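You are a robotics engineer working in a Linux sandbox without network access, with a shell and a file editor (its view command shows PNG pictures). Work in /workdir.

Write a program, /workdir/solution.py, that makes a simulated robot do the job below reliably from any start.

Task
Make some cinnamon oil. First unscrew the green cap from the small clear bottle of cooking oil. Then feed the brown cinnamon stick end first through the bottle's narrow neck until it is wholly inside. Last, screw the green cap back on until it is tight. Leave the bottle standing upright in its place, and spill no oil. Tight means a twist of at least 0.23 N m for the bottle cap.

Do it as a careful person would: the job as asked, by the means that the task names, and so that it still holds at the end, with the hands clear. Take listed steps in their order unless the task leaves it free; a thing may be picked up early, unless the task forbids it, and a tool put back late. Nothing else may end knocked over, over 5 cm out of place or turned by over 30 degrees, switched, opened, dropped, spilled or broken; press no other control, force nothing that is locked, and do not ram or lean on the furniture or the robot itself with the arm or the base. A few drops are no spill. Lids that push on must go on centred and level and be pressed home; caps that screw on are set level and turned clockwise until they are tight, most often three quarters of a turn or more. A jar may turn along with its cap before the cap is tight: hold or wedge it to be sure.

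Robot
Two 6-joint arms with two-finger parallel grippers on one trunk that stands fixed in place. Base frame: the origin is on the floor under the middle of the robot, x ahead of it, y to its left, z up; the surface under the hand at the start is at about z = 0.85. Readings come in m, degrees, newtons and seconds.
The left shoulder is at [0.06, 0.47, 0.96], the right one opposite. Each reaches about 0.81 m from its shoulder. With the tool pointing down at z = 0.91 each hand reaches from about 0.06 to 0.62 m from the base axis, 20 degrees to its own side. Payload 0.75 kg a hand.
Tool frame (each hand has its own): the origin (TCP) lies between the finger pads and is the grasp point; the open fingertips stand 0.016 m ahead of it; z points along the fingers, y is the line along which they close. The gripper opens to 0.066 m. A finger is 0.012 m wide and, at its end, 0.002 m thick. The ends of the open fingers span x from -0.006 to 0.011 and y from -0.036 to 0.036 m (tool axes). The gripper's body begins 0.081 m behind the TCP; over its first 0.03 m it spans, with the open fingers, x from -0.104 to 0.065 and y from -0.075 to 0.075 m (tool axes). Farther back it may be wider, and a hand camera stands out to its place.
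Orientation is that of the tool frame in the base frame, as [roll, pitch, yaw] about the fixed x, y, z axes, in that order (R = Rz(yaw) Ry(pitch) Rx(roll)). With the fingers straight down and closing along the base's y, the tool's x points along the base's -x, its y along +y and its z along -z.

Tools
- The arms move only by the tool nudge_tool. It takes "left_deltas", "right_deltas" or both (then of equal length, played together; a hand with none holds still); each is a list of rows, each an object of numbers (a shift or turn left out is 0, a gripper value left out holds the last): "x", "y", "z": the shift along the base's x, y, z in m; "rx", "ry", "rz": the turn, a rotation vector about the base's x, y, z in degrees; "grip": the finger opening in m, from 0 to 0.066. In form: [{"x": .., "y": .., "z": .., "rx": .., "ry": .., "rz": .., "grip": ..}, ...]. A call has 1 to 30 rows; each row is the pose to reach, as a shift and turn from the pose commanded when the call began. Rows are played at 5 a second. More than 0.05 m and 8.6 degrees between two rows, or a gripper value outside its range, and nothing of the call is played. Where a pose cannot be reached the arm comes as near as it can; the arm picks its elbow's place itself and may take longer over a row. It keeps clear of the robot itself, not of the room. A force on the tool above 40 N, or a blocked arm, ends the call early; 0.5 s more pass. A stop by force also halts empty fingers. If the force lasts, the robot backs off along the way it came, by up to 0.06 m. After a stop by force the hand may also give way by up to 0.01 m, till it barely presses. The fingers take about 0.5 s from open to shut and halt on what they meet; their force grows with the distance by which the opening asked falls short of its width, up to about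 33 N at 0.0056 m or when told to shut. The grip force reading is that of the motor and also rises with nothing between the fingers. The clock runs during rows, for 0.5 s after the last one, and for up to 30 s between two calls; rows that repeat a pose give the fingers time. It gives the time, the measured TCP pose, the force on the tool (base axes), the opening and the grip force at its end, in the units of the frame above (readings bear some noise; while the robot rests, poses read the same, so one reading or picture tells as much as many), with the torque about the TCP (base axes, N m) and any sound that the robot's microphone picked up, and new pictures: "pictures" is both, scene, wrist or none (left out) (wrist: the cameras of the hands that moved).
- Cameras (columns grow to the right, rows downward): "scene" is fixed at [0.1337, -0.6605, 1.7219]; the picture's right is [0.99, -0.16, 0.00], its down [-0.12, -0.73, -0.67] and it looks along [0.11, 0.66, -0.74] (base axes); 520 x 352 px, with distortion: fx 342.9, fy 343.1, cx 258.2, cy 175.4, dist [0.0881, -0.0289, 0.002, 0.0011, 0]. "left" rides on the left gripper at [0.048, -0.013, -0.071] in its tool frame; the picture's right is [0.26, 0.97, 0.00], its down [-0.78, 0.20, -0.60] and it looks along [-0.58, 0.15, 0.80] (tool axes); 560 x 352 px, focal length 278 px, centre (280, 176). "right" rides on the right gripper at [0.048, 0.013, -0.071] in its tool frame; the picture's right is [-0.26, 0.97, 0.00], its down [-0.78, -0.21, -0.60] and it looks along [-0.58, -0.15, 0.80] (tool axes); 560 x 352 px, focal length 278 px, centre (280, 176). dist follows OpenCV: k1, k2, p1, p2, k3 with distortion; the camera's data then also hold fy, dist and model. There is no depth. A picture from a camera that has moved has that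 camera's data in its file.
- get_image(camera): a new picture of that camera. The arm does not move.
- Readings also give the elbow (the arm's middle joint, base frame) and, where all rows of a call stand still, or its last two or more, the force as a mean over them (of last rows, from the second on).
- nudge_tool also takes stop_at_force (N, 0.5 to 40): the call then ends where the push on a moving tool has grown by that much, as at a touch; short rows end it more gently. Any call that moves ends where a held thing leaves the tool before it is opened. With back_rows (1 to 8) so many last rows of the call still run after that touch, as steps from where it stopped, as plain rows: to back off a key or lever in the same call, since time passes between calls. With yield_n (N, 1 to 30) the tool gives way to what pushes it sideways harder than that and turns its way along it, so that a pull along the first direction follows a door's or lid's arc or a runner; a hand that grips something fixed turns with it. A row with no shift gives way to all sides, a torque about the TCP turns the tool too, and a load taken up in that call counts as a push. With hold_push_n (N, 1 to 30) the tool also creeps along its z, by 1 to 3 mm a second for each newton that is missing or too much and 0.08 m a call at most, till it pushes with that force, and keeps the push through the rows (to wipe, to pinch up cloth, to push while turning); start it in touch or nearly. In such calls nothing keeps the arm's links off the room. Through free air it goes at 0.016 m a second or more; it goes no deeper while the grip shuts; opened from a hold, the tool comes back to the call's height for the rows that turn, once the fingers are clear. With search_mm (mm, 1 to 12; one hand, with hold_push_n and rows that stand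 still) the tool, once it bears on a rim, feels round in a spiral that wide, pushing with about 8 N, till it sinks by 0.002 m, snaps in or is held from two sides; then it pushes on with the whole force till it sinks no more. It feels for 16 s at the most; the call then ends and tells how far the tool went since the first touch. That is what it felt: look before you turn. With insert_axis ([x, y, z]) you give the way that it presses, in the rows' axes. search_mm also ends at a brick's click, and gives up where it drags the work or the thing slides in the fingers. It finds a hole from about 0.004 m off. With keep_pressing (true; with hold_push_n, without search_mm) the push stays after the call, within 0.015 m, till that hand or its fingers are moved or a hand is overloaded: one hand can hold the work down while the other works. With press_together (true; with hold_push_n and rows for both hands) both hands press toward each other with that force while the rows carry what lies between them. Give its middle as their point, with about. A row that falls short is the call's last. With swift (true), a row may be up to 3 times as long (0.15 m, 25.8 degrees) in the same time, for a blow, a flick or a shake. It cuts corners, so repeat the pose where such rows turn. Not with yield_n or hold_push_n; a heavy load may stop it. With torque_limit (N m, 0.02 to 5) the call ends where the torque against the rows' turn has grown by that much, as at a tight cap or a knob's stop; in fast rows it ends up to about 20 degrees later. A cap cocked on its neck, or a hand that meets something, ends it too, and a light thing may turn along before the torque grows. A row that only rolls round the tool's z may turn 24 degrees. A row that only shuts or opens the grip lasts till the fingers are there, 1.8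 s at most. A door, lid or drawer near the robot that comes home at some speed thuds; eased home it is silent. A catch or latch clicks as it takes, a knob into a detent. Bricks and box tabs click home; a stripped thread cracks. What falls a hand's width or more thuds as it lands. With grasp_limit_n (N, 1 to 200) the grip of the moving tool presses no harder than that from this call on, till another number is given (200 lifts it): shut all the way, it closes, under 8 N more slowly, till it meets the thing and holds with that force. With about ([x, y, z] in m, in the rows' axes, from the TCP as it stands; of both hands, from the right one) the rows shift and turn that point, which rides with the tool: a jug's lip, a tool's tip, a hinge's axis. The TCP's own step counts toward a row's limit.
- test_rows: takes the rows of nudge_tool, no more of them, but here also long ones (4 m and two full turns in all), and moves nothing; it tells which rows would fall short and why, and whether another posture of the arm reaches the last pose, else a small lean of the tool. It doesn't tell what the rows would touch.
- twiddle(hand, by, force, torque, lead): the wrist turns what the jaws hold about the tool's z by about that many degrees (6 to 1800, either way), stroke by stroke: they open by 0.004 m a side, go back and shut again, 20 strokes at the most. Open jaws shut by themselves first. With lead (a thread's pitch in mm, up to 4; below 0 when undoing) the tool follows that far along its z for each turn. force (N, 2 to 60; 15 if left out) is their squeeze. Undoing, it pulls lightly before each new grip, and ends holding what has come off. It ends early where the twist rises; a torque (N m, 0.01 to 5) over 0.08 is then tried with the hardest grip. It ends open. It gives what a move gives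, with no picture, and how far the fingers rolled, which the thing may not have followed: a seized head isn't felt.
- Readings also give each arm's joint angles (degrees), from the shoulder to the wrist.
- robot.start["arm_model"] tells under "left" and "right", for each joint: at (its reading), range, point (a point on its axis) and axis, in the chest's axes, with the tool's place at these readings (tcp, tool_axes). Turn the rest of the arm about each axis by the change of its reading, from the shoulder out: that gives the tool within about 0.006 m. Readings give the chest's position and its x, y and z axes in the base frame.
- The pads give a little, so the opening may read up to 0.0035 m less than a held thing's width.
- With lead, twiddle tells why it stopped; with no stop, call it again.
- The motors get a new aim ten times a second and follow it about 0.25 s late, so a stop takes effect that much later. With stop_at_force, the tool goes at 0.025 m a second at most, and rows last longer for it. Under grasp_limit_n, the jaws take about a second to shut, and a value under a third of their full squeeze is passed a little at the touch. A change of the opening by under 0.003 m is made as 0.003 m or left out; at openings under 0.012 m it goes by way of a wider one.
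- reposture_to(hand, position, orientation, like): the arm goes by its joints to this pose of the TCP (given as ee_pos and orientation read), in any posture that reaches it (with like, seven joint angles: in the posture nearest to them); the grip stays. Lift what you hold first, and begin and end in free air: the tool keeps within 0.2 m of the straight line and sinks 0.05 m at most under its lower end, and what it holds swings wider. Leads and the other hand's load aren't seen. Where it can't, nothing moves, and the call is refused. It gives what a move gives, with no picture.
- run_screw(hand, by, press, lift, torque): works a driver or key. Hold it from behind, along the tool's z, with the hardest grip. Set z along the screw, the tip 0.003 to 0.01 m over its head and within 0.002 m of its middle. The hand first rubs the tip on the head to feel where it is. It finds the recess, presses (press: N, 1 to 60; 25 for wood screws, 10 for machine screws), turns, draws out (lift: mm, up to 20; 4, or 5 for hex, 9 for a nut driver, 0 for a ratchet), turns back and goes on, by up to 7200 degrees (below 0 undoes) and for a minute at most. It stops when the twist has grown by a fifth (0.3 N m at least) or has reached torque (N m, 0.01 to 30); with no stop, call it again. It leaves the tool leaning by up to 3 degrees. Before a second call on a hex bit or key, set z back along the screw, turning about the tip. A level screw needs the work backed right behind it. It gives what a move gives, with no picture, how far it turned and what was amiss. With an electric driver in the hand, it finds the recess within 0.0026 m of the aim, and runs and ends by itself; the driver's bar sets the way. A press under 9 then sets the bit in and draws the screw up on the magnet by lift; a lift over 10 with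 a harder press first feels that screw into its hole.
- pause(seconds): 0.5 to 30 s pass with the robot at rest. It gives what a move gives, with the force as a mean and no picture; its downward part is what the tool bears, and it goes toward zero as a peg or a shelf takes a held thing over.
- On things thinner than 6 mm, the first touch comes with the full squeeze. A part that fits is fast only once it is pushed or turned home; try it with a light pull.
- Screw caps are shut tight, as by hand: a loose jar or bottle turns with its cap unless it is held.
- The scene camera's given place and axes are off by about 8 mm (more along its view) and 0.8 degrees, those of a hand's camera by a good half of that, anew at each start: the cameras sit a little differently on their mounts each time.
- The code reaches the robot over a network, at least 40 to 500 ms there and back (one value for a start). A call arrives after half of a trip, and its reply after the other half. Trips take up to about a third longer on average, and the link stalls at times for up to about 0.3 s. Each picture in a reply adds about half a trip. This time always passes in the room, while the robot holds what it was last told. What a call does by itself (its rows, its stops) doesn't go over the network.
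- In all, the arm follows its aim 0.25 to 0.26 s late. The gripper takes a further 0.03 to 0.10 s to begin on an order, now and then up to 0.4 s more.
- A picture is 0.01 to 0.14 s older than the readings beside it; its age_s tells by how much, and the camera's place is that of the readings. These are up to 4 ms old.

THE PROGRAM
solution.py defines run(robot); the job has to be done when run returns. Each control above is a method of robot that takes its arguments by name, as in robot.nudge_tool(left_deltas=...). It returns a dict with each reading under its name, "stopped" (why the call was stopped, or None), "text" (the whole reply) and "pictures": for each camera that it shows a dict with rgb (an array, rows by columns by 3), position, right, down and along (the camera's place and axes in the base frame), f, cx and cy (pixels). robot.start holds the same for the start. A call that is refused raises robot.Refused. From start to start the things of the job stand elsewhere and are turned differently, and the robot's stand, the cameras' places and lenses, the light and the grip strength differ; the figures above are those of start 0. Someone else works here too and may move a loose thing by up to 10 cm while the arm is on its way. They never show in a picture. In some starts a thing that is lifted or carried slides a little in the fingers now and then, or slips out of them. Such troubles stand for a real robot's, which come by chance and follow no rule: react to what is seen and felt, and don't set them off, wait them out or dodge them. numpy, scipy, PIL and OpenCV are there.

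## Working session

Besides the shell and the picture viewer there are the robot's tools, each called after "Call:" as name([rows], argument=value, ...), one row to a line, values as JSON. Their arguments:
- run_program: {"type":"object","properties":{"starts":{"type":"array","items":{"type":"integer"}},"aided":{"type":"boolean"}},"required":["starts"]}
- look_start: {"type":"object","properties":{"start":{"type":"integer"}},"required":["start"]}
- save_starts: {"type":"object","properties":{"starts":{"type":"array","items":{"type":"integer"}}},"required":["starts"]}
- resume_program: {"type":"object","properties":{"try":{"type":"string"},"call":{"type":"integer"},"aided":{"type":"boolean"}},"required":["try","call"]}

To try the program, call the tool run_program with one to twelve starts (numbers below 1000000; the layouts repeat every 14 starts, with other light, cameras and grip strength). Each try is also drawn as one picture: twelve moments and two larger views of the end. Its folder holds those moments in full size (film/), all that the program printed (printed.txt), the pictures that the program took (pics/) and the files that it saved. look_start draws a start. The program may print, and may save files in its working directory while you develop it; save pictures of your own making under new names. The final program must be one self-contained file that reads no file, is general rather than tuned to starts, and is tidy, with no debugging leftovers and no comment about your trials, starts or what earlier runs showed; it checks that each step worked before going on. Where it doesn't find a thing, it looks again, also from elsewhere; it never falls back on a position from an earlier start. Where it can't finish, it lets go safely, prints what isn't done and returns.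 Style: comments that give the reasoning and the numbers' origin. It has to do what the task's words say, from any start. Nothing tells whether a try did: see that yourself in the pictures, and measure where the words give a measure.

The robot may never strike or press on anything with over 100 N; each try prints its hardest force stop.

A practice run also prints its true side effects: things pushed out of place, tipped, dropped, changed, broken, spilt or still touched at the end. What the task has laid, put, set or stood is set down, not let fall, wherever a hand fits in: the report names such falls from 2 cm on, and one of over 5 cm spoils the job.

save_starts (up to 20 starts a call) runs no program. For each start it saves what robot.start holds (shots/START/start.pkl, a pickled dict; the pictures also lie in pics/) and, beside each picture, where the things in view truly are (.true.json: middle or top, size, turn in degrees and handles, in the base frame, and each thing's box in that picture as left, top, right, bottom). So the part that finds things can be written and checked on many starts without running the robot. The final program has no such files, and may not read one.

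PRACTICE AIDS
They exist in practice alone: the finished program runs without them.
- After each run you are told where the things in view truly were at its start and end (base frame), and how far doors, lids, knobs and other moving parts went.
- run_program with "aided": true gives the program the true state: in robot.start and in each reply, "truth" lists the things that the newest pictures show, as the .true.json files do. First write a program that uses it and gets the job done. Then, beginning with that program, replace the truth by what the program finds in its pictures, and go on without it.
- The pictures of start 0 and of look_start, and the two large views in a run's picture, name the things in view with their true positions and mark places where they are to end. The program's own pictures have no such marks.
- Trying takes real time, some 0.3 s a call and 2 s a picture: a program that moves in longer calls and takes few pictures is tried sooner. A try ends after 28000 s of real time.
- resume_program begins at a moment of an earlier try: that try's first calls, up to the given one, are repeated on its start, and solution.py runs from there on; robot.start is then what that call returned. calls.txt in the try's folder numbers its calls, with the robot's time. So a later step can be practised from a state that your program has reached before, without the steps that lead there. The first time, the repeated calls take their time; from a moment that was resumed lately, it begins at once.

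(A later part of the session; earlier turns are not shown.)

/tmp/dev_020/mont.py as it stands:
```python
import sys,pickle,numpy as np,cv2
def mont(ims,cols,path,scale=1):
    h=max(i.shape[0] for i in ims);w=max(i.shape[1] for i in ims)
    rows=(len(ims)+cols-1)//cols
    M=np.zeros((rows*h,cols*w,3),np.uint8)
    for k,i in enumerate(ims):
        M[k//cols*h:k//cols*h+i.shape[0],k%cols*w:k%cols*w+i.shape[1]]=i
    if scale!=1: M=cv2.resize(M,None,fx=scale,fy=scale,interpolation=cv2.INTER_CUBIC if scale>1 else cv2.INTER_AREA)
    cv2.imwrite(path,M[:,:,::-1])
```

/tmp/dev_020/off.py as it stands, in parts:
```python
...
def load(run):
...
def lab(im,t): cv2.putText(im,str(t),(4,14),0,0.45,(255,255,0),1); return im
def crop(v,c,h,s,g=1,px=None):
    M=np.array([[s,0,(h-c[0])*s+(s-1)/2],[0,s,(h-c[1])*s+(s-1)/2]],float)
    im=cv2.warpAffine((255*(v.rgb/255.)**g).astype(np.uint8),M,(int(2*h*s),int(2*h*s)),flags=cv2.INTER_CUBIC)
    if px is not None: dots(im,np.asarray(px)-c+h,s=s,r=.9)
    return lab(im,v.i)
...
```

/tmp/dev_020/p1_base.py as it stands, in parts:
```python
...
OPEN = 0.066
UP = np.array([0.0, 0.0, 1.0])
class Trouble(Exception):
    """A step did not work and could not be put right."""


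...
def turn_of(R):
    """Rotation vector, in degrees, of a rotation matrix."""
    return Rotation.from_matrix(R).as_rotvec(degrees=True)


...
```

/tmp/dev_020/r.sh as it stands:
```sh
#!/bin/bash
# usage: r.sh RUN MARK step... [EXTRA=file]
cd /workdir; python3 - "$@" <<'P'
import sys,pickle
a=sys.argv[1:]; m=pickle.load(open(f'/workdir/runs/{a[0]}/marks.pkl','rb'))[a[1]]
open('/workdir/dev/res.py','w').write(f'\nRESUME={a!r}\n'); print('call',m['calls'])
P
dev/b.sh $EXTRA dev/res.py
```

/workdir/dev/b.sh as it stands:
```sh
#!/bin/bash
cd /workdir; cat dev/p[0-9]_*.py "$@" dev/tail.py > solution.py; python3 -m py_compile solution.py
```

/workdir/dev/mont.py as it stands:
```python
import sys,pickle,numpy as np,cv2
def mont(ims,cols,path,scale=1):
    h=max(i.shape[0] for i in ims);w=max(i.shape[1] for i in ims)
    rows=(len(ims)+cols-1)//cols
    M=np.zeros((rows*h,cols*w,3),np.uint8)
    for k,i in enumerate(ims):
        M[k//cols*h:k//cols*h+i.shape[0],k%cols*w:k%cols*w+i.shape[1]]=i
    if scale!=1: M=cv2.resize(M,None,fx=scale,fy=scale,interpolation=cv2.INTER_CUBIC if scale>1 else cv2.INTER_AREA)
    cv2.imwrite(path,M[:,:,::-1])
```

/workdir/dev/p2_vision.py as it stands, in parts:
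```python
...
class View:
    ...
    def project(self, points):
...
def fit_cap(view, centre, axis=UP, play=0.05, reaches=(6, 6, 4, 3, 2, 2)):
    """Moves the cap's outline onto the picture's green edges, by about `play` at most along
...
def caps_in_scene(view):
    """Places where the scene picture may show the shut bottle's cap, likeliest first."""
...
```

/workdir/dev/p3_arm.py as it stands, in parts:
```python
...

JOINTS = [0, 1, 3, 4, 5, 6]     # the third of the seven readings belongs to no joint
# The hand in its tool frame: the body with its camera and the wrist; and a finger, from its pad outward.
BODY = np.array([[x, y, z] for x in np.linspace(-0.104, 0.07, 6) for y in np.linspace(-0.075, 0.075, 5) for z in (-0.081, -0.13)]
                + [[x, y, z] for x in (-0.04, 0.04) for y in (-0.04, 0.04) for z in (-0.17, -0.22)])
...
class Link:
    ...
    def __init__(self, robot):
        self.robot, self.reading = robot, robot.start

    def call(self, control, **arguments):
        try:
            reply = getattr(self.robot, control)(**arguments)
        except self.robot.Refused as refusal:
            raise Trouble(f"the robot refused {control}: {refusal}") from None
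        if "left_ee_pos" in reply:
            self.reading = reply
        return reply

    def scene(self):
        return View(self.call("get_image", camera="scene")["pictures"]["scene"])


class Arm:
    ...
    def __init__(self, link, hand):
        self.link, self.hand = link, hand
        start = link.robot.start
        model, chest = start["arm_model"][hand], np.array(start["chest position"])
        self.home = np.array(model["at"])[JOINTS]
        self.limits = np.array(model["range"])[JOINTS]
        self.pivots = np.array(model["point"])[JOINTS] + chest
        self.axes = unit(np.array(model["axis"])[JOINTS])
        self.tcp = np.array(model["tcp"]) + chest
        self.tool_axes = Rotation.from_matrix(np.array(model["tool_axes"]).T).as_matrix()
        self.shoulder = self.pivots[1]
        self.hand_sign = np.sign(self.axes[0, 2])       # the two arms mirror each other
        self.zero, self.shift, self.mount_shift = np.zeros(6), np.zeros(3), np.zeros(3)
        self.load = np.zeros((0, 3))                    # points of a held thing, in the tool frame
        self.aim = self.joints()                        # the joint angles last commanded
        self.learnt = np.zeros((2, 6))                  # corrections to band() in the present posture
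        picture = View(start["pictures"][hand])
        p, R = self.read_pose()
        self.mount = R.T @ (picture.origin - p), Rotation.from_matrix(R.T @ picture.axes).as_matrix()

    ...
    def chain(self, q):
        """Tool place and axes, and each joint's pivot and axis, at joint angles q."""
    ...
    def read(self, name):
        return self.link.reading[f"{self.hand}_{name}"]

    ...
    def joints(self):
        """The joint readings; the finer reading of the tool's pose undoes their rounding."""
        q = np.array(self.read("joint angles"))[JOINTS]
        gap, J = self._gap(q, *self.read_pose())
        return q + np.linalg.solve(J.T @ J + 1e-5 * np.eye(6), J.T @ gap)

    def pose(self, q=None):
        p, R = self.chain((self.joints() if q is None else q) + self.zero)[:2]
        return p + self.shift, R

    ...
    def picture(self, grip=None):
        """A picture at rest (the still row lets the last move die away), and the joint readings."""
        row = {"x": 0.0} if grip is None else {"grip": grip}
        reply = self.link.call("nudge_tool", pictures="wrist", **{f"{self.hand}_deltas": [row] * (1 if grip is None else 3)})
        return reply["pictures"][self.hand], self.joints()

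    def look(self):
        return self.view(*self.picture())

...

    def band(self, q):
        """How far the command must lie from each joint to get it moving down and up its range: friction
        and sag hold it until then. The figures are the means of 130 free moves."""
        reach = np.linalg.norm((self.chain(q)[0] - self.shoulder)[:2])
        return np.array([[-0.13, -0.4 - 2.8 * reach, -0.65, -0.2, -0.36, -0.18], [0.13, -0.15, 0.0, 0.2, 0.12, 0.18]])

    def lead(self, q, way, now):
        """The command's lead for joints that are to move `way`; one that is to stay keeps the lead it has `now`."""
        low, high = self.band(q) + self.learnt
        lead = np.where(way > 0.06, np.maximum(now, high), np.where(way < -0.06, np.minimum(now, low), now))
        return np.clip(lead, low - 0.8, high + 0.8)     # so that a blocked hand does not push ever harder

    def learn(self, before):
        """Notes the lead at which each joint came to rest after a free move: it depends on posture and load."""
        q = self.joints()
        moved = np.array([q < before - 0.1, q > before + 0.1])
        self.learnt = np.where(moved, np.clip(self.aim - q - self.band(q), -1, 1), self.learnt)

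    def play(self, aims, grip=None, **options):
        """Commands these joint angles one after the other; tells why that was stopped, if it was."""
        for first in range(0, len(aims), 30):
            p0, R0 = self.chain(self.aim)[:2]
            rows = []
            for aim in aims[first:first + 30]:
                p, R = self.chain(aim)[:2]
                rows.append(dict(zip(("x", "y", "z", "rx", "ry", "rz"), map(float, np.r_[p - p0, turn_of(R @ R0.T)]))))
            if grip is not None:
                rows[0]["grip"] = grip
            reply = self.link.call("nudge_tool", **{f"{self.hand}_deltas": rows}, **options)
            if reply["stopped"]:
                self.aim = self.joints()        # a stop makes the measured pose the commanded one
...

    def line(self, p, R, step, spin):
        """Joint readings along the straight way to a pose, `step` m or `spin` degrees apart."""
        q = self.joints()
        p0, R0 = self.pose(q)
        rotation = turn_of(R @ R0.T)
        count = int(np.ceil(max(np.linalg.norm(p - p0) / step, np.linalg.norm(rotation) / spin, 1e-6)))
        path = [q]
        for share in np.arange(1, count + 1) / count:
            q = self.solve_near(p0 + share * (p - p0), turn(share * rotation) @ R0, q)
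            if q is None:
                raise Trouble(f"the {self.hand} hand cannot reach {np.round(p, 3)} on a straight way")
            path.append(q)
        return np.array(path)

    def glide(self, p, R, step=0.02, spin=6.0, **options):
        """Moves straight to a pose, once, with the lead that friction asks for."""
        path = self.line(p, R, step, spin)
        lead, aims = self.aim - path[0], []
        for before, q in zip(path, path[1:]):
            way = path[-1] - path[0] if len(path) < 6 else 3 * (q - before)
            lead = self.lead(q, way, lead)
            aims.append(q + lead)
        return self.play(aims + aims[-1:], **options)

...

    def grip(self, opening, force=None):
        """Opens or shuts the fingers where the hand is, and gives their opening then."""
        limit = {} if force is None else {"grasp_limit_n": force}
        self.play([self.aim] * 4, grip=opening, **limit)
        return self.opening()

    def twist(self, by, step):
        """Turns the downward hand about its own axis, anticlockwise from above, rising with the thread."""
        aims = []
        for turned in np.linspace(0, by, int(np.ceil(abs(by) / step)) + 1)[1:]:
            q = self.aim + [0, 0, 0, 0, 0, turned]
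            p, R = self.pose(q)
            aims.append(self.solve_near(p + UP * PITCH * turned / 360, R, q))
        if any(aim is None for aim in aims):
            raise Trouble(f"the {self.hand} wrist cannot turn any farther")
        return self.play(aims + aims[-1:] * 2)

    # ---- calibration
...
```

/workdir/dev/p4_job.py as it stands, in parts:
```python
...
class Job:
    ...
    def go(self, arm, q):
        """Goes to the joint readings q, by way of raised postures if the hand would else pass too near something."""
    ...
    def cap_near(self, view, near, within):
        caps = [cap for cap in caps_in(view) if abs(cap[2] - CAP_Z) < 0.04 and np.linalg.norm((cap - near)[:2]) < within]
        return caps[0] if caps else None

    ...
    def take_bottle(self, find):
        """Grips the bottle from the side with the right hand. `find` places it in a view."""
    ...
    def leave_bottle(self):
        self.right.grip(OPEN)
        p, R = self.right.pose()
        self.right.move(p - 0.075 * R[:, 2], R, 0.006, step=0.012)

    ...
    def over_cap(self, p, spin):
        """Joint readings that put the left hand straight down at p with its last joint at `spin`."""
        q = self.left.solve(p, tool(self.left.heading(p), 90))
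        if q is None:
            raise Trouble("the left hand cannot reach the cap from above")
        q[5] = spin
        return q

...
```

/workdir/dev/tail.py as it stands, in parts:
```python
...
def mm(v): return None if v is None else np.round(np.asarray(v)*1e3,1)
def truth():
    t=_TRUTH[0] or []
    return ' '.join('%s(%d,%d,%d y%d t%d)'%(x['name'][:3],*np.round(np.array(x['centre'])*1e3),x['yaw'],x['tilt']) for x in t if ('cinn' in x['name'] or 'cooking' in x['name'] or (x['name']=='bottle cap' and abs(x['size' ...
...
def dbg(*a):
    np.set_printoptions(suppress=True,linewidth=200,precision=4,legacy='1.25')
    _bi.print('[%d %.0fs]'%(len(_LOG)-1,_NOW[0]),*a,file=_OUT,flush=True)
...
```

```bash
cd /workdir; python3 - <<'E'
s=open('dev/p3_arm.py').read()
old=s[s.index("    def band(self, q):"):s.index("    def line(self")]
new='''    def band(self, q):
        """How far the command must lie from each joint to get it moving down and up its range: friction
        and sag hold it until then. The figures are the means of 130 free moves."""
        reach = np.linalg.norm((self.chain(q)[0] - self.shoulder)[:2])
        return np.array([[-0.13, -0.5 - 2.9 * reach, -0.7, -0.2, -0.36, -0.18], [0.13, -0.25, 0.0, 0.2, 0.12, 0.18]])

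    def command(self, q, way=0.0):
        """The command that brings joints moving `way` to q. One that is to stay is held
        midway in its band: at the edge it would creep on by half a millimetre a second."""
        low, high = self.band(q) + self.learnt
        return q + np.where(way > STILL, high, np.where(way < -STILL, low, (low + high) / 2))

    def play(self, aims, grip=None, **options):
        """Commands these joint angles one after the other."""
        steps = []
        for before, aim in zip([self.aim] + aims, aims):
            (p0, R0), (p, R) = self.chain(before)[:2], self.chain(aim)[:2]
            count = int(max(np.linalg.norm(p - p0) / 0.045, np.linalg.norm(turn_of(R @ R0.T)) / 8.3)) + 1   # a row's limits
            steps += list(np.linspace(before, aim, count + 1)[1:])
        for first in range(0, len(steps), 30):
            p0, R0 = self.chain(self.aim)[:2]
            rows = []
            for self.aim in steps[first:first + 30]:
                p, R = self.chain(self.aim)[:2]
                rows.append(dict(zip(("x", "y", "z", "rx", "ry", "rz"), map(float, np.r_[p - p0, turn_of(R @ R0.T)]))))
            if grip is not None:
                rows[0]["grip"] = grip
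            self.link.call("nudge_tool", **{f"{self.hand}_deltas": rows}, **options)

'''
s=s.replace(old,new)
old=s[s.index("    def glide(self"):s.index("    def grip(self")]
new='''    def glide(self, p, R, step=0.02, free=False, **options):
        """Moves straight to a pose, once. After a `free` move, one that touched nothing, it notes
        how far each joint stayed behind its command: that depends on posture and load."""
        path = self.line(p, R, step)
        ways = [path[-1] - path[0]] * (len(path) - 1) if len(path) < 6 else 3 * np.diff(path, axis=0)
        aims = [self.command(q, way) for q, way in zip(path[1:], ways)]
        self.play(aims + aims[-1:] * 3 + [self.command(path[-1])], **options)
        if free:
            q = self.joints()
            self.learnt = np.where([ways[-1] < -STILL, ways[-1] > STILL], np.clip(aims[-1] - q - self.band(q), -1.6, 1.6), self.learnt)
        dbg("go fine", self.hand, mm(self.pose()[0] - p), round(self.off(p, R)[1], 1), (path[-1] - path[0]).round(1), (self.joints() - path[-1]).round(2))

    def off(self, p, R):
        here, axes = self.pose()
        return np.linalg.norm(p - here), np.linalg.norm(turn_of(R @ axes.T))

    def move(self, p, R, within=0.003, tries=5, **options):
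        """Moves straight to a pose in free air and corrects until the readings are there."""
        for _ in range(tries):
            far, turned = self.off(p, R)
            if far < within and turned < max(0.5, 400 * within):
                return
            self.glide(p, R, free=True, **options)
        if self.off(p, R)[0] > within + 0.006:
            raise Trouble(f"the {self.hand} hand did not get to {np.round(p, 3)}")

    def travel(self, q, splits=2):
        """Goes by the joints to the readings q: straight rows stall where the wrist is stretched out."""
        self.learnt = np.zeros((2, 6))
        aim = np.clip(self.command(q, q - self.joints()), *self.limits.T)
        p, R = self.chain(aim)[:2]
        with warnings.catch_warnings():
            warnings.simplefilter("ignore")     # a level tool is in gimbal lock; any of its angle triples will do
            orientation = Rotation.from_matrix(R).as_euler("xyz", degrees=True)
        try:
            self.link.call("reposture_to", hand=self.hand, position=p.tolist(), orientation=orientation.tolist(),
                           like=np.insert(aim, 2, 0.0).tolist())
        except Refusal:
            if not splits:
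                raise
            dbg("split")
            for stop in ((self.joints() + q) / 2, q):       # a wide swing is refused, but its halves are not
                self.travel(stop, splits - 1)
            return
        self.aim = aim
        if self.off(*self.pose(q))[0] > 0.03:
            raise Trouble(f"the {self.hand} arm did not arrive")

'''
s=s.replace(old,new)
s=s.replace('''    def line(self, p, R, step, spin):
        """Joint readings along the straight way to a pose, `step` m or `spin` degrees apart."""''','''    def line(self, p, R, step):
        """Joint readings along the straight way to a pose, `step` m or 6 degrees apart."""''')
s=s.replace("np.linalg.norm(rotation) / spin,","np.linalg.norm(rotation) / 6,")
s=s.replace('''        self.robot, self.reading = robot, robot.start

''','''        self.robot, self.reading, self.arms = robot, robot.start, []

''')
s=s.replace('''            raise Trouble(f"the robot refused {control}: {refusal}") from None
        if "left_ee_pos" in reply:
            self.reading = reply
''','''            raise Refusal(f"the robot refused {control}: {refusal}") from None
        if "left_ee_pos" in reply:
            self.reading = reply
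        if reply["stopped"]:
            for arm in self.arms:
                arm.aim = arm.joints()      # a stop makes the measured poses the commanded ones
            raise Trouble(reply["stopped"])
''')
s=s.replace('''        self.link, self.hand = link, hand
''','''        self.link, self.hand = link, hand
        link.arms.append(self)
''')
s=s.replace('''JOINTS = [0, 1, 3, 4, 5, 6]     # the third of the seven readings belongs to no joint
''','''JOINTS = [0, 1, 3, 4, 5, 6]     # the third of the seven readings belongs to no joint
STILL = 0.04                    # degrees; a smaller move of a joint is left out
''')
s=s.replace('''        row = {"x": 0.0} if grip is None else {"grip": grip}
        reply = self.link.call("nudge_tool", pictures="wrist", **{f"{self.hand}_deltas": [row] * (1 if grip is None else 3)})
        return reply["pictures"][self.hand], self.joints()
''','''        self.play([self.command(self.joints())] * (1 if grip is None else 3), grip, pictures="wrist")
        return self.link.reading["pictures"][self.hand], self.joints()
''')
s=s.replace('''"""A picture at rest (the still row lets the last move die away), and the joint readings."""''','''"""A picture at rest, and the joint readings."""''')
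s=s.replace("        return self.play(aims + aims[-1:] * 2)\n","        self.play(aims + aims[-1:] * 2)\n")
open('dev/p3_arm.py','w').write(s)
s=open('dev/p1_base.py').read()
s=s.replace('''    """A step did not work and could not be put right."""
''','''    """Something did not work."""


class Refusal(Trouble):
    """The robot would not make a move."""
''')
open('dev/p1_base.py','w').write(s)
s=open('dev/tail.py').read()
s=s.replace("_VIEW_","")
open('dev/tail.py','w').write(s)
E
cat > dev/x4.py <<'E'

def exp(job):
    a=job.right; a.grip(OPEN); job.leave_bottle(); job.take_bottle(lambda view: job.cap_near(view, job.bottle, 0.15))
    p,R=a.pose()
    for k in range(3):
        v=a.look(); dbg(mm(a.pose()[0]-p), fit_cap(v,job.bottle), truth()); job.link.call('pause',seconds=8)
    job.link.scene()
    a.move(p+.017*UP,R,.002); a.look(); job.link.scene()
    for k in range(3):
        job.link.call('pause',seconds=8); dbg(mm(a.pose()[0]-p), truth())
    a.move(p+.0*UP,R,.002); a.grip(OPEN); a.move(p+.016*UP,R,.002); a.grip(0.0); a.look()
    job.leave_bottle()
    l=job.left; q=job.over_cap(job.bottle+.08*UP,100); job.go(l,q); p,R=l.pose(q)
    rng=np.random.default_rng(0)
    for k in range(8):
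        p=p+np.r_[rng.normal(0,.0015,2),-.004]; l.move(p,R,.0006); dbg('--')
E
EXTRA=dev/x4.py dev/r.sh 021_start21 return_bottle exp
```

```text
call 155
```

Call:
resume_program(try="021_start21", call=155, aided=true)

```text
start 21: the program ran to its end; ended at 366 s after 71 calls; force stops 0; side effects: none; picture: runs/022_start21/film.png
truly, at the start (base frame, m): cooking oil bottle middle [0.37, -0.008, 0.939], turned -98.0 degrees; cinnamon stick middle [0.464, -0.282, 0.856], turned -11.0 degrees; saucepan lid middle [0.5, 0.667, 0.965], turned 90.0 degrees; teaspoon middle [0.54, -0.59, 0.857], turned 90.0 degrees; saucepan middle [0.5, 0.75, 0.899], turned 90.0 degrees; dahlia middle [0.66, 0.338, 0.952], turned -1.0 degrees; bud vase middle [0.633, 0.35, 0.917], turned 0.0 degrees
truly, at the end (base frame, m): cooking oil bottle middle [0.32, 0.126, 0.939], turned -88.0 degrees; bottle cap middle [0.32, 0.126, 1.023], turned -23.0 degrees; bottle cap middle [0.691, 0.057, 0.961], turned 0.0 degrees; chilli sauce bottle middle [0.691, 0.057, 0.908], turned 0.0 degrees; dahlia middle [0.66, 0.338, 0.952], turned -1.0 degrees; bud vase middle [0.633, 0.35, 0.917], turned 0.0 degrees; ceramic pot middle [0.703, -0.065, 0.902], turned 80.0 degrees
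```

```bash
cd /workdir; cut -c1-200 runs/022*/dbg.txt; python3 dev/off.py 022
```

```text
[0 0s] ===== exp call 155
[6 221s] go fine right [ 0.   1.6 -0.3] 0.2 [ -0.1 -10.5  19.5  -0.   -9.   -0.1] [ 0.02  0.29 -0.34 -0.16 -0.09  0.13]
[8 223s] go fine right [-0.1  1.8  3.3] 0.6 [ 0.3  1.3 -1.9  0.7  0.5 -0.3] [-0.01 -0.05 -0.37 -0.36 -0.07  0.35]
[10 224s] go fine right [ 2.  -1.2 -0.3] 0.3 [ 0.   0.1  0.4  0.4  0.1 -0.4] [-0.23 -0.06  0.05  0.01  0.16 -0.15]
[12 226s] go fine right [ 0.8 -0.3  0.6] 0.3 [ 0.2  0.1 -0.1 -0.  -0.2  0.1] [-0.01 -0.04 -0.    0.32 -0.05 -0.04]
[15 227s] before bottle [ 332.3  117.3 1022.1] moved 4.4
[17 228s] go fine right [ 0.1 -0.9 -0.1] 0.3 [-0.4  1.2 -2.1 -0.9  1.2  0.5] [ 0.01 -0.03  0.2   0.2  -0.29  0.12]
[19 231s] go fine right [-0.2 -0.1 -2. ] 0.3 [  0.    7.7 -14.7  -0.2   7.1  -0.1] [-0.07  0.13  0.03 -0.42  0.09  0.17]
[21 233s] go fine right [ 1.5 -0.8  0.4] 0.4 [ 0.1 -0.1 -0.   0.4 -0.1 -0.2] [-0.08 -0.04  0.04  0.37 -0.07 -0.13]
[23 234s] go fine right [-0.4  0.   0.3] 0.3 [ 0.1  0.  -0.  -0.4  0.1  0.1] [ 0.   -0.05  0.05 -0.14 -0.02 -0.13]
[25 236s] bottle grip 0.0506 33.5 [-0.5 -0.   0.3]
[28 237s] [ 0.  -0.1 -0. ] (array([0.331 , 0.1113, 1.0232]), 0.02307692307692307) coo(321,126,939 y-88 t0) cin(321,124,895 y41 t112) bot(321,126,1024 y-23 t0)
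[32 246s] [-0.  -0.4  0.2] (array([0.3309, 0.1105, 1.0234]), 0.0423076923076923) coo(321,126,939 y-88 t0) cin(321,124,895 y41 t112) bot(321,126,1024 y-23 t0)
[36 256s] [ 0.  -0.5  0.1] (array([0.3311, 0.1111, 1.0231]), 0.02307692307692307) coo(321,126,939 y-88 t0) cin(320,124,895 y41 t112) bot(321,126,1024 y-23 t0)
[40 266s] go fine right [ 0.8 -1.4 -5.4] 0.8 [ 0.1 -2.  -0.2  0.1  2.2 -0.1] [-0.06  0.27  0.23  0.31  0.17  0.05]
[42 268s] go fine right [-0.   0.8 -1.1] 0.2 [ 0.1 -0.3 -0.2 -0.3 -0.2 -0. ] [-0.03  0.26 -0.2  -0.36 -0.08  0.27]
[47 277s] [-0.3  0.1 14.3] coo(320,127,953 y-88 t0) bot(320,127,1038 y-23 t0)
[48 285s] [-0.2 -0.2 14.5] coo(320,126,954 y-88 t0) bot(321,127,1038 y-23 t0)
[49 294s] [-0.1 -0.2 14.7] coo(320,126,954 y-88 t0) bot(321,127,1038 y-23 t0)
[51 296s] go fine right [-0.  -0.2  0.2] 0.3 [ 0.1  2.1 -0.   0.7 -2.5 -0.6] [-0.06 -0.09  0.06 -0.29  0.13 -0.02]
[55 299s] go fine right [-1.4  0.5  7.9] 0.9 [ 0.  -1.9 -0.1  0.2  2.1 -0.1] [ 0.18 -0.66  0.06  0.28 -0.28 -0.16]
[57 300s] go fine right [ 0.5 -0.1  0.7] 0.5 [-0.2  0.7 -0.1 -0.3  0.3  0.2] [ 0.07 -0.03 -0.03  0.62 -0.04 -0.16]
[66 307s] go fine right [ 1.2 -1.1 -2.1] 0.4 [ -0.  -10.7  19.3  -0.   -8.6  -0. ] [-0.19  0.07  0.09 -0.18  0.25  0.12]
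[66 307s] go left [ 52.  16.  60.   3. 103. 100.] 1 room 0.027
[69 311s] go fine left [ 0.4 -0.7  0.8] 0.2 [ 0.1 -0.   0.8 -0.1 -0.7  0.1] [-0.03  0.06 -0.24  0.08 -0.03 -0.08]
[71 312s] go fine left [-0.5  0.7 -1.8] 0.4 [ 0.  -0.1  0.2 -0.1  0.   0.1] [-0.04  0.02  0.32  0.08  0.04  0.2 ]
[73 314s] go fine left [ 0.8 -0.5 -1.1] 0.2 [ 0.  -0.  -0.3 -0.1 -0.  -0.2] [-0.    0.01  0.2  -0.11 -0.38 -0.1 ]
[75 316s] go fine left [ 0.8 -0.6 -0.8] 0.2 [ 0.  -0.  -0.2  0.1  0.4  0.1] [ 0.02  0.05  0.08 -0.11 -0.31  0.02]
[77 317s] go fine left [-1.1 -0.8  1.2] 0.4 [-0.  -0.  -0.1  0.1  0.3 -0. ] [ 0.02  0.03 -0.27  0.36  0.22 -0.03]
[77 317s] --
[79 319s] go fine left [ 0.3  0.5 -1.2] 0.3 [-0.1 -0.1  1.2 -0.4 -1.  -0.1] [-0.06  0.1   0.09 -0.03  0.05 -0.28]
[81 320s] go fine left [ 0.4  0.4 -0.8] 0.2 [ 0.1 -0.1 -0.1  0.  -0.1  0.3] [-0.06  0.04  0.11 -0.04 -0.03 -0.28]
[83 322s] go fine left [-0.3 -0.8  0.2] 0.2 [ 0.1 -0.  -0.1  0.   0.   0.3] [ 0.14  0.06 -0.13 -0.1  -0.    0.32]
[85 323s] go fine left [-0.6 -0.1 -1. ] 0.3 [-0.1 -0.1  0.1  0.1  0.  -0.3] [ 0.1   0.04  0.14 -0.08  0.01  0.35]
[87 325s] go fine left [0.2 0.  1.4] 0.3 [-0.1 -0.  -0.1  0.1 -0.  -0.3] [-0.07  0.01 -0.29  0.09  0.17  0.19]
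[87 325s] --
[89 326s] go fine left [ 1.1 -0.3 -1.2] 0.3 [ 0.1 -0.4  1.7 -0.1 -1.1 -0.1] [-0.12  0.37 -0.3   0.07  0.21 -0.24]
[91 328s] go fine left [-0.1  0.4 -0.5] 0.2 [ 0.1 -0.4  0.3 -0.1 -0.2  0.2] [ 0.04 -0.06  0.18 -0.15 -0.05 -0.13]
[93 330s] go fine left [-0.6  0.7 -0.7] 0.3 [-0.   0.1 -0.2  0.1  0.1  0.1] [ 0.04 -0.05  0.21 -0.07  0.07  0.17]
[95 331s] go fine left [ 0.3 -1.6 -1.5] 0.2 [-0.   0.  -0.2  0.1 -0.1 -0.2] [ 0.05  0.31 -0.16  0.12 -0.1  -0.1 ]
[97 333s] go fine left [ 0.7 -0.4 -1.1] 0.3 [-0.  -0.3  0.2 -0.1  0.1  0.1] [-0.1   0.28 -0.2   0.12  0.09 -0.22]
[97 333s] --
[99 334s] go fine left [0.1 0.6 2.6] 0.4 [-0.2 -0.4  1.2 -0.1 -0.9 -0.1] [ 0.02 -0.27 -0.11 -0.18  0.02 -0.09]
[101 336s] go fine left [0.3 0.3 0.6] 0.1 [-0.   0.3  0.1  0.2 -0.   0.1] [-0.   -0.02 -0.08 -0.11  0.05 -0.1 ]
[103 338s] go fine left [-0.9  0.4 -1.7] 0.4 [ 0.   0.   0.1  0.1 -0.1  0.1] [ 0.03 -0.04  0.39  0.07 -0.05  0.27]
[105 339s] go fine left [-0.6 -0.  -1.5] 0.2 [-0.   0.  -0.4 -0.1  0.1 -0.3] [ 0.04 -0.07  0.4   0.05 -0.25  0.27]
[107 341s] go fine left [0.  0.7 1.5] 0.2 [-0.   0.1 -0.4 -0.1  0.3 -0.3] [ 0.03 -0.08 -0.17 -0.2   0.23 -0.09]
[107 341s] --
[109 342s] go fine left [-0.2 -0.2  1.7] 0.3 [ 0.2  0.1  0.9  0.2 -1.   0.4] [ 0.05 -0.11 -0.17 -0.02  0.05 -0.16]
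[111 344s] go fine left [ 0.1 -1.  -1.4] 0.2 [-0.   0.1  0.2  0.  -0.1  0.2] [ 0.05  0.33 -0.21  0.06  0.1   0.13]
[113 346s] go fine left [-0.6 -0.7 -0.1] 0.2 [-0.  -0.3  0.2 -0.1 -0.1 -0.1] [ 0.04  0.01  0.01  0.19 -0.05  0.14]
[115 347s] go fine left [-0.4 -0.1 -0.4] 0.2 [-0.  -0.  -0.  -0.2  0.1 -0.1] [ 0.05 -0.03  0.12 -0.01 -0.08 -0.17]
[115 347s] --
[117 349s] go fine left [ 0.1  0.5 -1.3] 0.2 [ 0.  -0.3  1.1  0.  -0.8  0.3] [-0.04  0.02  0.22 -0.05 -0.05  0.01]
[119 350s] go fine left [ 0.1  0.5 -0.4] 0.1 [ 0.  -0.  -0.2  0.   0.1 -0. ] [-0.05 -0.02  0.12 -0.   -0.    0.01]
[121 352s] go fine left [ 0.1 -1.1  2.3] 0.4 [ 0.   0.  -0.1  0.   0.  -0. ] [ 0.1  -0.04 -0.38 -0.06  0.01  0.15]
[123 353s] go fine left [-0.8  1.   0.2] 0.3 [-0.1  0.   0.4  0.1 -0.  -0.1] [ 0.02 -0.04  0.02 -0.04  0.32  0.05]
[125 355s] go fine left [-0.1  0.2  0.2] 0.1 [-0.   0.  -0.   0.  -0.3 -0.1] [-0.07 -0.06  0.03  0.13  0.01 -0.03]
[125 355s] --
[127 356s] go fine left [0.1 1.7 0.9] 0.1 [ 0.5 -0.5  1.5 -0.1 -1.   0.4] [-0.17 -0.33  0.31  0.02 -0.06 -0.26]
[129 358s] go fine left [-0.4  1.5  1. ] 0.2 [ 0.2  0.3 -0.3 -0.   0.1  0.3] [-0.03 -0.33  0.27 -0.12  0.   -0.15]
[131 360s] go fine left [ 0.2  0.7 -0.2] 0.3 [ 0.   0.3 -0.3  0.1 -0.   0.2] [-0.04 -0.05  0.11 -0.11  0.01  0.24]
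[133 361s] go fine left [-0.2  0.2 -0. ] 0.1 [ 0.   0.  -0.1  0.1 -0.  -0.2] [-0.04 -0.03  0.04  0.09  0.03 -0.1 ]
[133 361s] --
[135 363s] go fine left [ 0.3 -1.4  0.7] 0.3 [ 0.3 -0.1  1.  -0.1 -0.9  0.4] [ 0.08  0.11 -0.29  0.01 -0.06 -0.05]
[137 364s] go fine left [-0.2 -0.4 -1. ] 0.2 [-0.1 -0.1  0.3 -0.   0.1  0.1] [ 0.06  0.08  0.07 -0.01 -0.07  0.28]
[139 366s] go fine left [-0.2 -0.1 -0.2] 0.3 [-0.1 -0.1 -0.1  0.   0.1 -0.3] [ 0.08  0.04 -0.02 -0.1   0.07  0.29]
[139 366s] --
13r 26r 30r 34r 38s 43r 46s 60r
```

```bash
cd /workdir; cat > /tmp/a.py <<'E'
exec(open('/workdir/dev/off.py').read().split("if __name__")[0])
L,V=load('022'); ims=[lab(V[i].rgb.copy(),i) for i in (26,43,60)]
for i in (38,46):
    v=V[i]; print(caps_in_scene(v)); c=V[38].project(np.array([.321,.126,1.0])); ims.append(cv2.resize(crop(v,c,56,5)[104:456],(560,352)))
L,V=load('021_start18'); k=[i for i in V if 225<i<305]; print(k); ims+=[lab(V[i].rgb.copy(),i) for i in k[-4:]]
mont(ims,3,'/workdir/dev/m.png',1)
E
python3 /tmp/a.py
```

```text
[array([0.3038, 0.1225, 1.023 ])]
[array([0.2832, 0.1299, 1.023 ])]
[228, 236, 244, 252, 302]
```

View /workdir/dev/m.png

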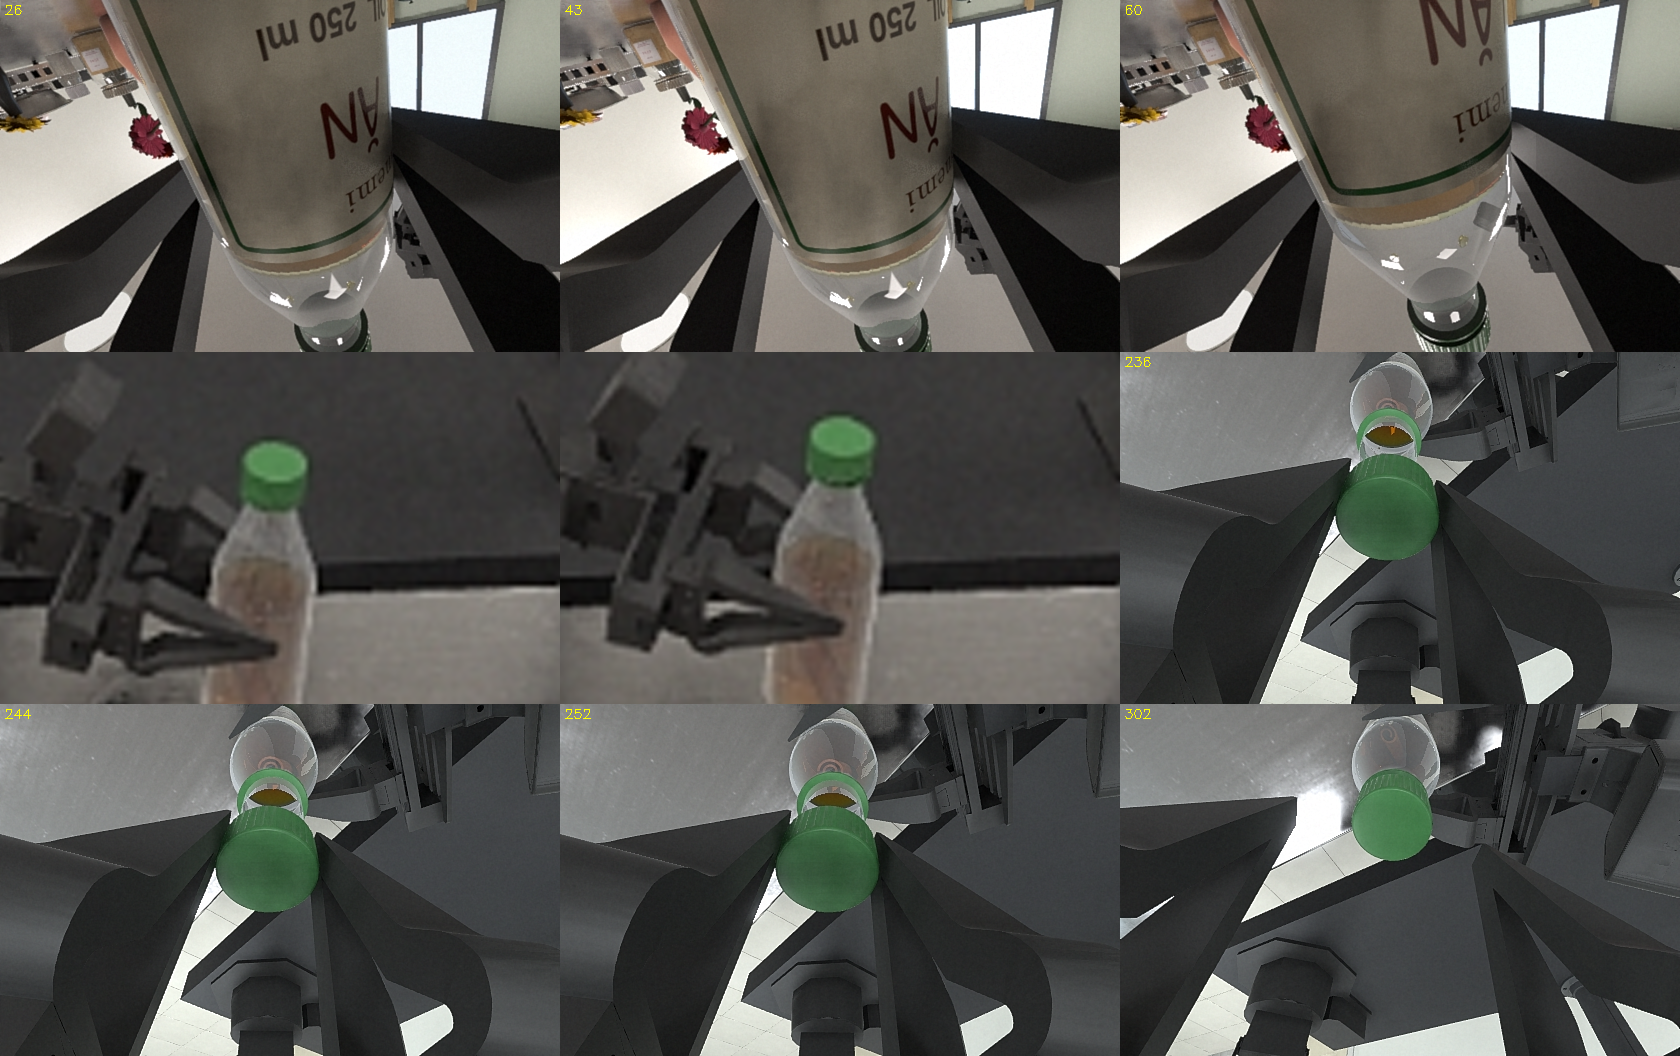

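```bash
cd /workdir; cat > dev/slide.py <<'E'
import glob,pickle,sys,numpy as np
from scipy.spatial.transform import Rotation as Ro
np.set_printoptions(suppress=True,linewidth=200,precision=1)
for d in sorted(sum((glob.glob(f'/workdir/runs/{a}_*') for a in sys.argv[1:]),[])):
  L=pickle.load(open(d+'/log.pkl','rb')); last={}; t0={}; ev=[]
  for i,(n,kw,r) in enumerate(L):
    if n=='keep' or 'right_ee_pos' not in r: continue
    seen=set()
    for x in r.get('truth',[]):
        nm=x['name']; w=r['right_gripper_width']; c=np.array(x['centre'])
        if nm=='cooking oil bottle' and .044<w<.056 and r['right_gripper_force']>8: h='right'
        elif nm=='cinnamon stick' and .007<w<.017: h='right'
        elif nm=='bottle cap' and .026<r['left_gripper_width']<.034 and np.linalg.norm(c-r['left_ee_pos'])<.04: h='left'
        else: continue
        R=Ro.from_euler('xyz',r[h+'_orientation'],degrees=True).as_matrix(); p=np.array(r[h+'_ee_pos']); rel=R.T@(c-p)*1e3; seen.add(nm)
        t0.setdefault(nm,r['t'])
        if nm in last:
            rel0,R0,tp=last[nm]; turn=np.degrees(Ro.from_matrix(R@R0.T).magnitude())
            if np.linalg.norm(rel-rel0)>2.6+turn*.13: ev.append(f"{nm[:7]} held {tp-t0[nm]:.0f}-{r['t']-t0[nm]:.0f}s {rel-rel0} turn{turn:.0f}")
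        last[nm]=rel,R,r['t']
    for nm in list(last):
        if nm not in seen: del last[nm],t0[nm]
  if ev: print(d[-11:],' | '.join(ev))
E
python3 dev/slide.py 020 021; python3 - <<'E'
import pickle,numpy as np
L=pickle.load(open('/workdir/runs/021_start17/log.pkl','rb'))
for i in range(288,len(L)):
    n,kw,r=L[i]
    if n!='keep': print(i,r['t'],r['right_gripper_width'],r['right_gripper_force'],r['right_ee_pos'],[(x['centre'],x['tilt'],x['yaw']) for x in r.get('truth',[]) if 'cook' in x['name']])
E
```

```text
/020_start1 bottle  held 52-56s [-13.7  12.5  11.8] turn46 | bottle  held 64-65s [ 2.9  2.  -0. ] turn1 | bottle  held 65-68s [ 10.5 -14.8 -11.3] turn47 | bottle  held 88-90s [-4.7 11.7  7. ] turn23
020_start10 bottle  held 50-54s [ 12.3  -8.9 -11.4] turn53 | bottle  held 60-63s [-10.8   9.8  10.8] turn53 | bottle  held 83-85s [  5.  -10.   -6.2] turn27
020_start11 bottle  held 47-50s [-9.9 -2.7  3.5] turn47 | bottle  held 58-61s [10.5  2.6 -2.7] turn47 | bottle  held 80-82s [-5.5  2.7  1.6] turn24
020_start12 cooking held 47-49s [17.2  1.1  2.8] turn2
/020_start2 bottle  held 50-53s [-12.   -0.4   4.6] turn47 | bottle  held 60-62s [ 7.7  3.9 -3.4] turn32 | bottle  held 84-86s [-5.3  4.3  2.6] turn23
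/020_start3 bottle  held 51-54s [-10.6 -12.5  -1.7] turn46 | bottle  held 61-64s [10.4 12.8  1.4] turn47 | bottle  held 80-82s [-6.2 -1.8 -0.6] turn23
/020_start4 bottle  held 57-60s [ 8.3  1.3 -4.5] turn52
/020_start6 bottle  held 53-57s [-2.8  8.3  4.8] turn49 | bottle  held 63-66s [ 2.4 -8.5 -4.6] turn49
/020_start7 cinnamo held 0-2s [ 6.4 -1.8 17.7] turn1
/020_start8 bottle  held 16-19s [ 8.  16.9  5.3] turn113 | bottle  held 50-53s [-14.  -15.4  -0.7] turn46 | bottle  held 63-66s [15.9 14.7  0.4] turn46 | bottle  held 86-88s [-9.2 -2.4  0.3] turn22
/020_start9 bottle  held 50-53s [ 0.2 15.7  7.2] turn50 | bottle  held 62-65s [ -1.3 -15.2  -6.5] turn51 | bottle  held 84-86s [1.9 6.3 3.4] turn25
021_start13 cinnamo held 3-6s [ -2.1  18.2 -11.9] turn138 | bottle  held 44-47s [10.1 -2.4 -8.1] turn52 | bottle  held 54-57s [-11.3   3.1  10.1] turn52 | bottle  held 73-75s [ 5.  -5.5 -4. ] turn26
021_start15 bottle  held 49-52s [-14.2  11.8  11.4] turn46 | bottle  held 55-58s [ 14.4 -12.1 -12.4] turn46 | bottle  held 78-80s [-4.8 12.5  6.3] turn23
021_start16 bottle  held 45-48s [-11.9  -0.3   5.4] turn47 | bottle  held 52-55s [11.7 -0.6 -4.2] turn47 | bottle  held 74-76s [-5.5  5.   2.1] turn23 | cooking held 48-53s [ 5.1 -0.7 -5.6] turn18
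021_start17 cooking held 3-5s [ 2.3 -0.7 -5.4] turn6 | bottle  held 48-51s [-10.3 -12.4  -2.1] turn47 | bottle  held 57-60s [10.  12.7  1.3] turn47 | bottle  held 81-83s [-7.  -2.3  0.1] turn24 | cooking held 50-51s [ 9.6  0.8 -1.2] turn1 | cooking held 54-56s [6.  0.  0.5] turn5
021_start18 bottle  held 51-55s [ 8.5  1.3 -5.3] turn52 | bottle  held 63-66s [-9.1 -1.4  4.5] turn52
021_start19 cooking held 42-43s [10.5 -1.  -0.3] turn1
021_start20 bottle  held 56-60s [-2.5  8.   4. ] turn50 | bottle  held 70-73s [ 2.6 -8.2 -4.3] turn49
021_start21 cinnamo held 3-6s [ -9.  -12.4  10.4] turn110 | bottle  held 42-46s [  0.5 -12.1  -4.8] turn49 | bottle  held 50-53s [-0.2 12.   4.3] turn50 | bottle  held 71-73s [-1.8 -5.5 -1.4] turn25
021_start22 bottle  held 15-18s [ 7.8 17.2  8.1] turn112 | bottle  held 49-52s [-14.1 -15.7  -1.2] turn46 | bottle  held 60-63s [14.4 16.3  1.1] turn46 | bottle  held 85-87s [-9.6 -1.5  0.6] turn23 | bottle  held 107-109s [  1.6 -14.9  -5.2] turn93 | bottle  held 114-116s [-0.2 -0.4  2.6] turn0 | bottle  held 132-135s [-1.1 15.6  0.7] turn100
021_start23 bottle  held 58-62s [-1.  13.8  6.3] turn50 | bottle  held 71-75s [  0.6 -13.9  -7. ] turn50 | bottle  held 100-102s [2.  6.9 2.9] turn25 | cooking held 83-87s [ 4.9  0.3 -7.4] turn1 | cooking held 93-94s [-3.9  0.2 -2.7] turn1
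021_start24 bottle  held 50-53s [ 14.   -9.3 -11.5] turn54 | bottle  held 60-63s [-13.5   9.1  11.2] turn54 | bottle  held 83-85s [ 5.3 -9.3 -5.4] turn27
021_start25 bottle  held 53-56s [-10.9  -3.5   3.3] turn48 | bottle  held 60-63s [10.4  3.7 -3. ] turn47
288 241.5 0.0499 33.1 [0.3344, 0.1272, 0.9405] [([0.339, 0.12, 0.939], 0, 98.0)]
289 243.0 0.0495 31.8 [0.3347, 0.1267, 0.9499] [([0.338, 0.118, 0.939], 0, 98.0)]
291 244.3 0.0495 32.7 [0.3341, 0.1269, 0.9509] [([0.337, 0.119, 0.94], 0, 98.0)]
293 245.6 0.0495 33.1 [0.3331, 0.1277, 0.9588] [([0.336, 0.119, 0.948], 1, 99.0)]
295 247.7 0.0502 33.3 [0.3887, 0.1098, 0.9569] [([0.391, 0.101, 0.94], 4, 92.0)]
297 249.2 0.0501 33.0 [0.3902, 0.1113, 0.957] [([0.392, 0.102, 0.94], 4, 92.0)]
299 251.3 0.066 0.2 [0.3902, 0.1114, 0.957] [([0.387, 0.104, 0.939], 0, 92.0)]
301 253.6 0.066 0.0 [0.3548, 0.0446, 0.9681] [([0.383, 0.098, 0.939], 0, 111.0)]
303 254.7 0.066 0.1 [0.3553, 0.0465, 0.9633] [([0.383, 0.098, 0.939], 0, 111.0)]
305 255.6 0.066 0.1 [0.3552, 0.0468, 0.9633] [([0.383, 0.098, 0.939], 0, 111.0)]
```

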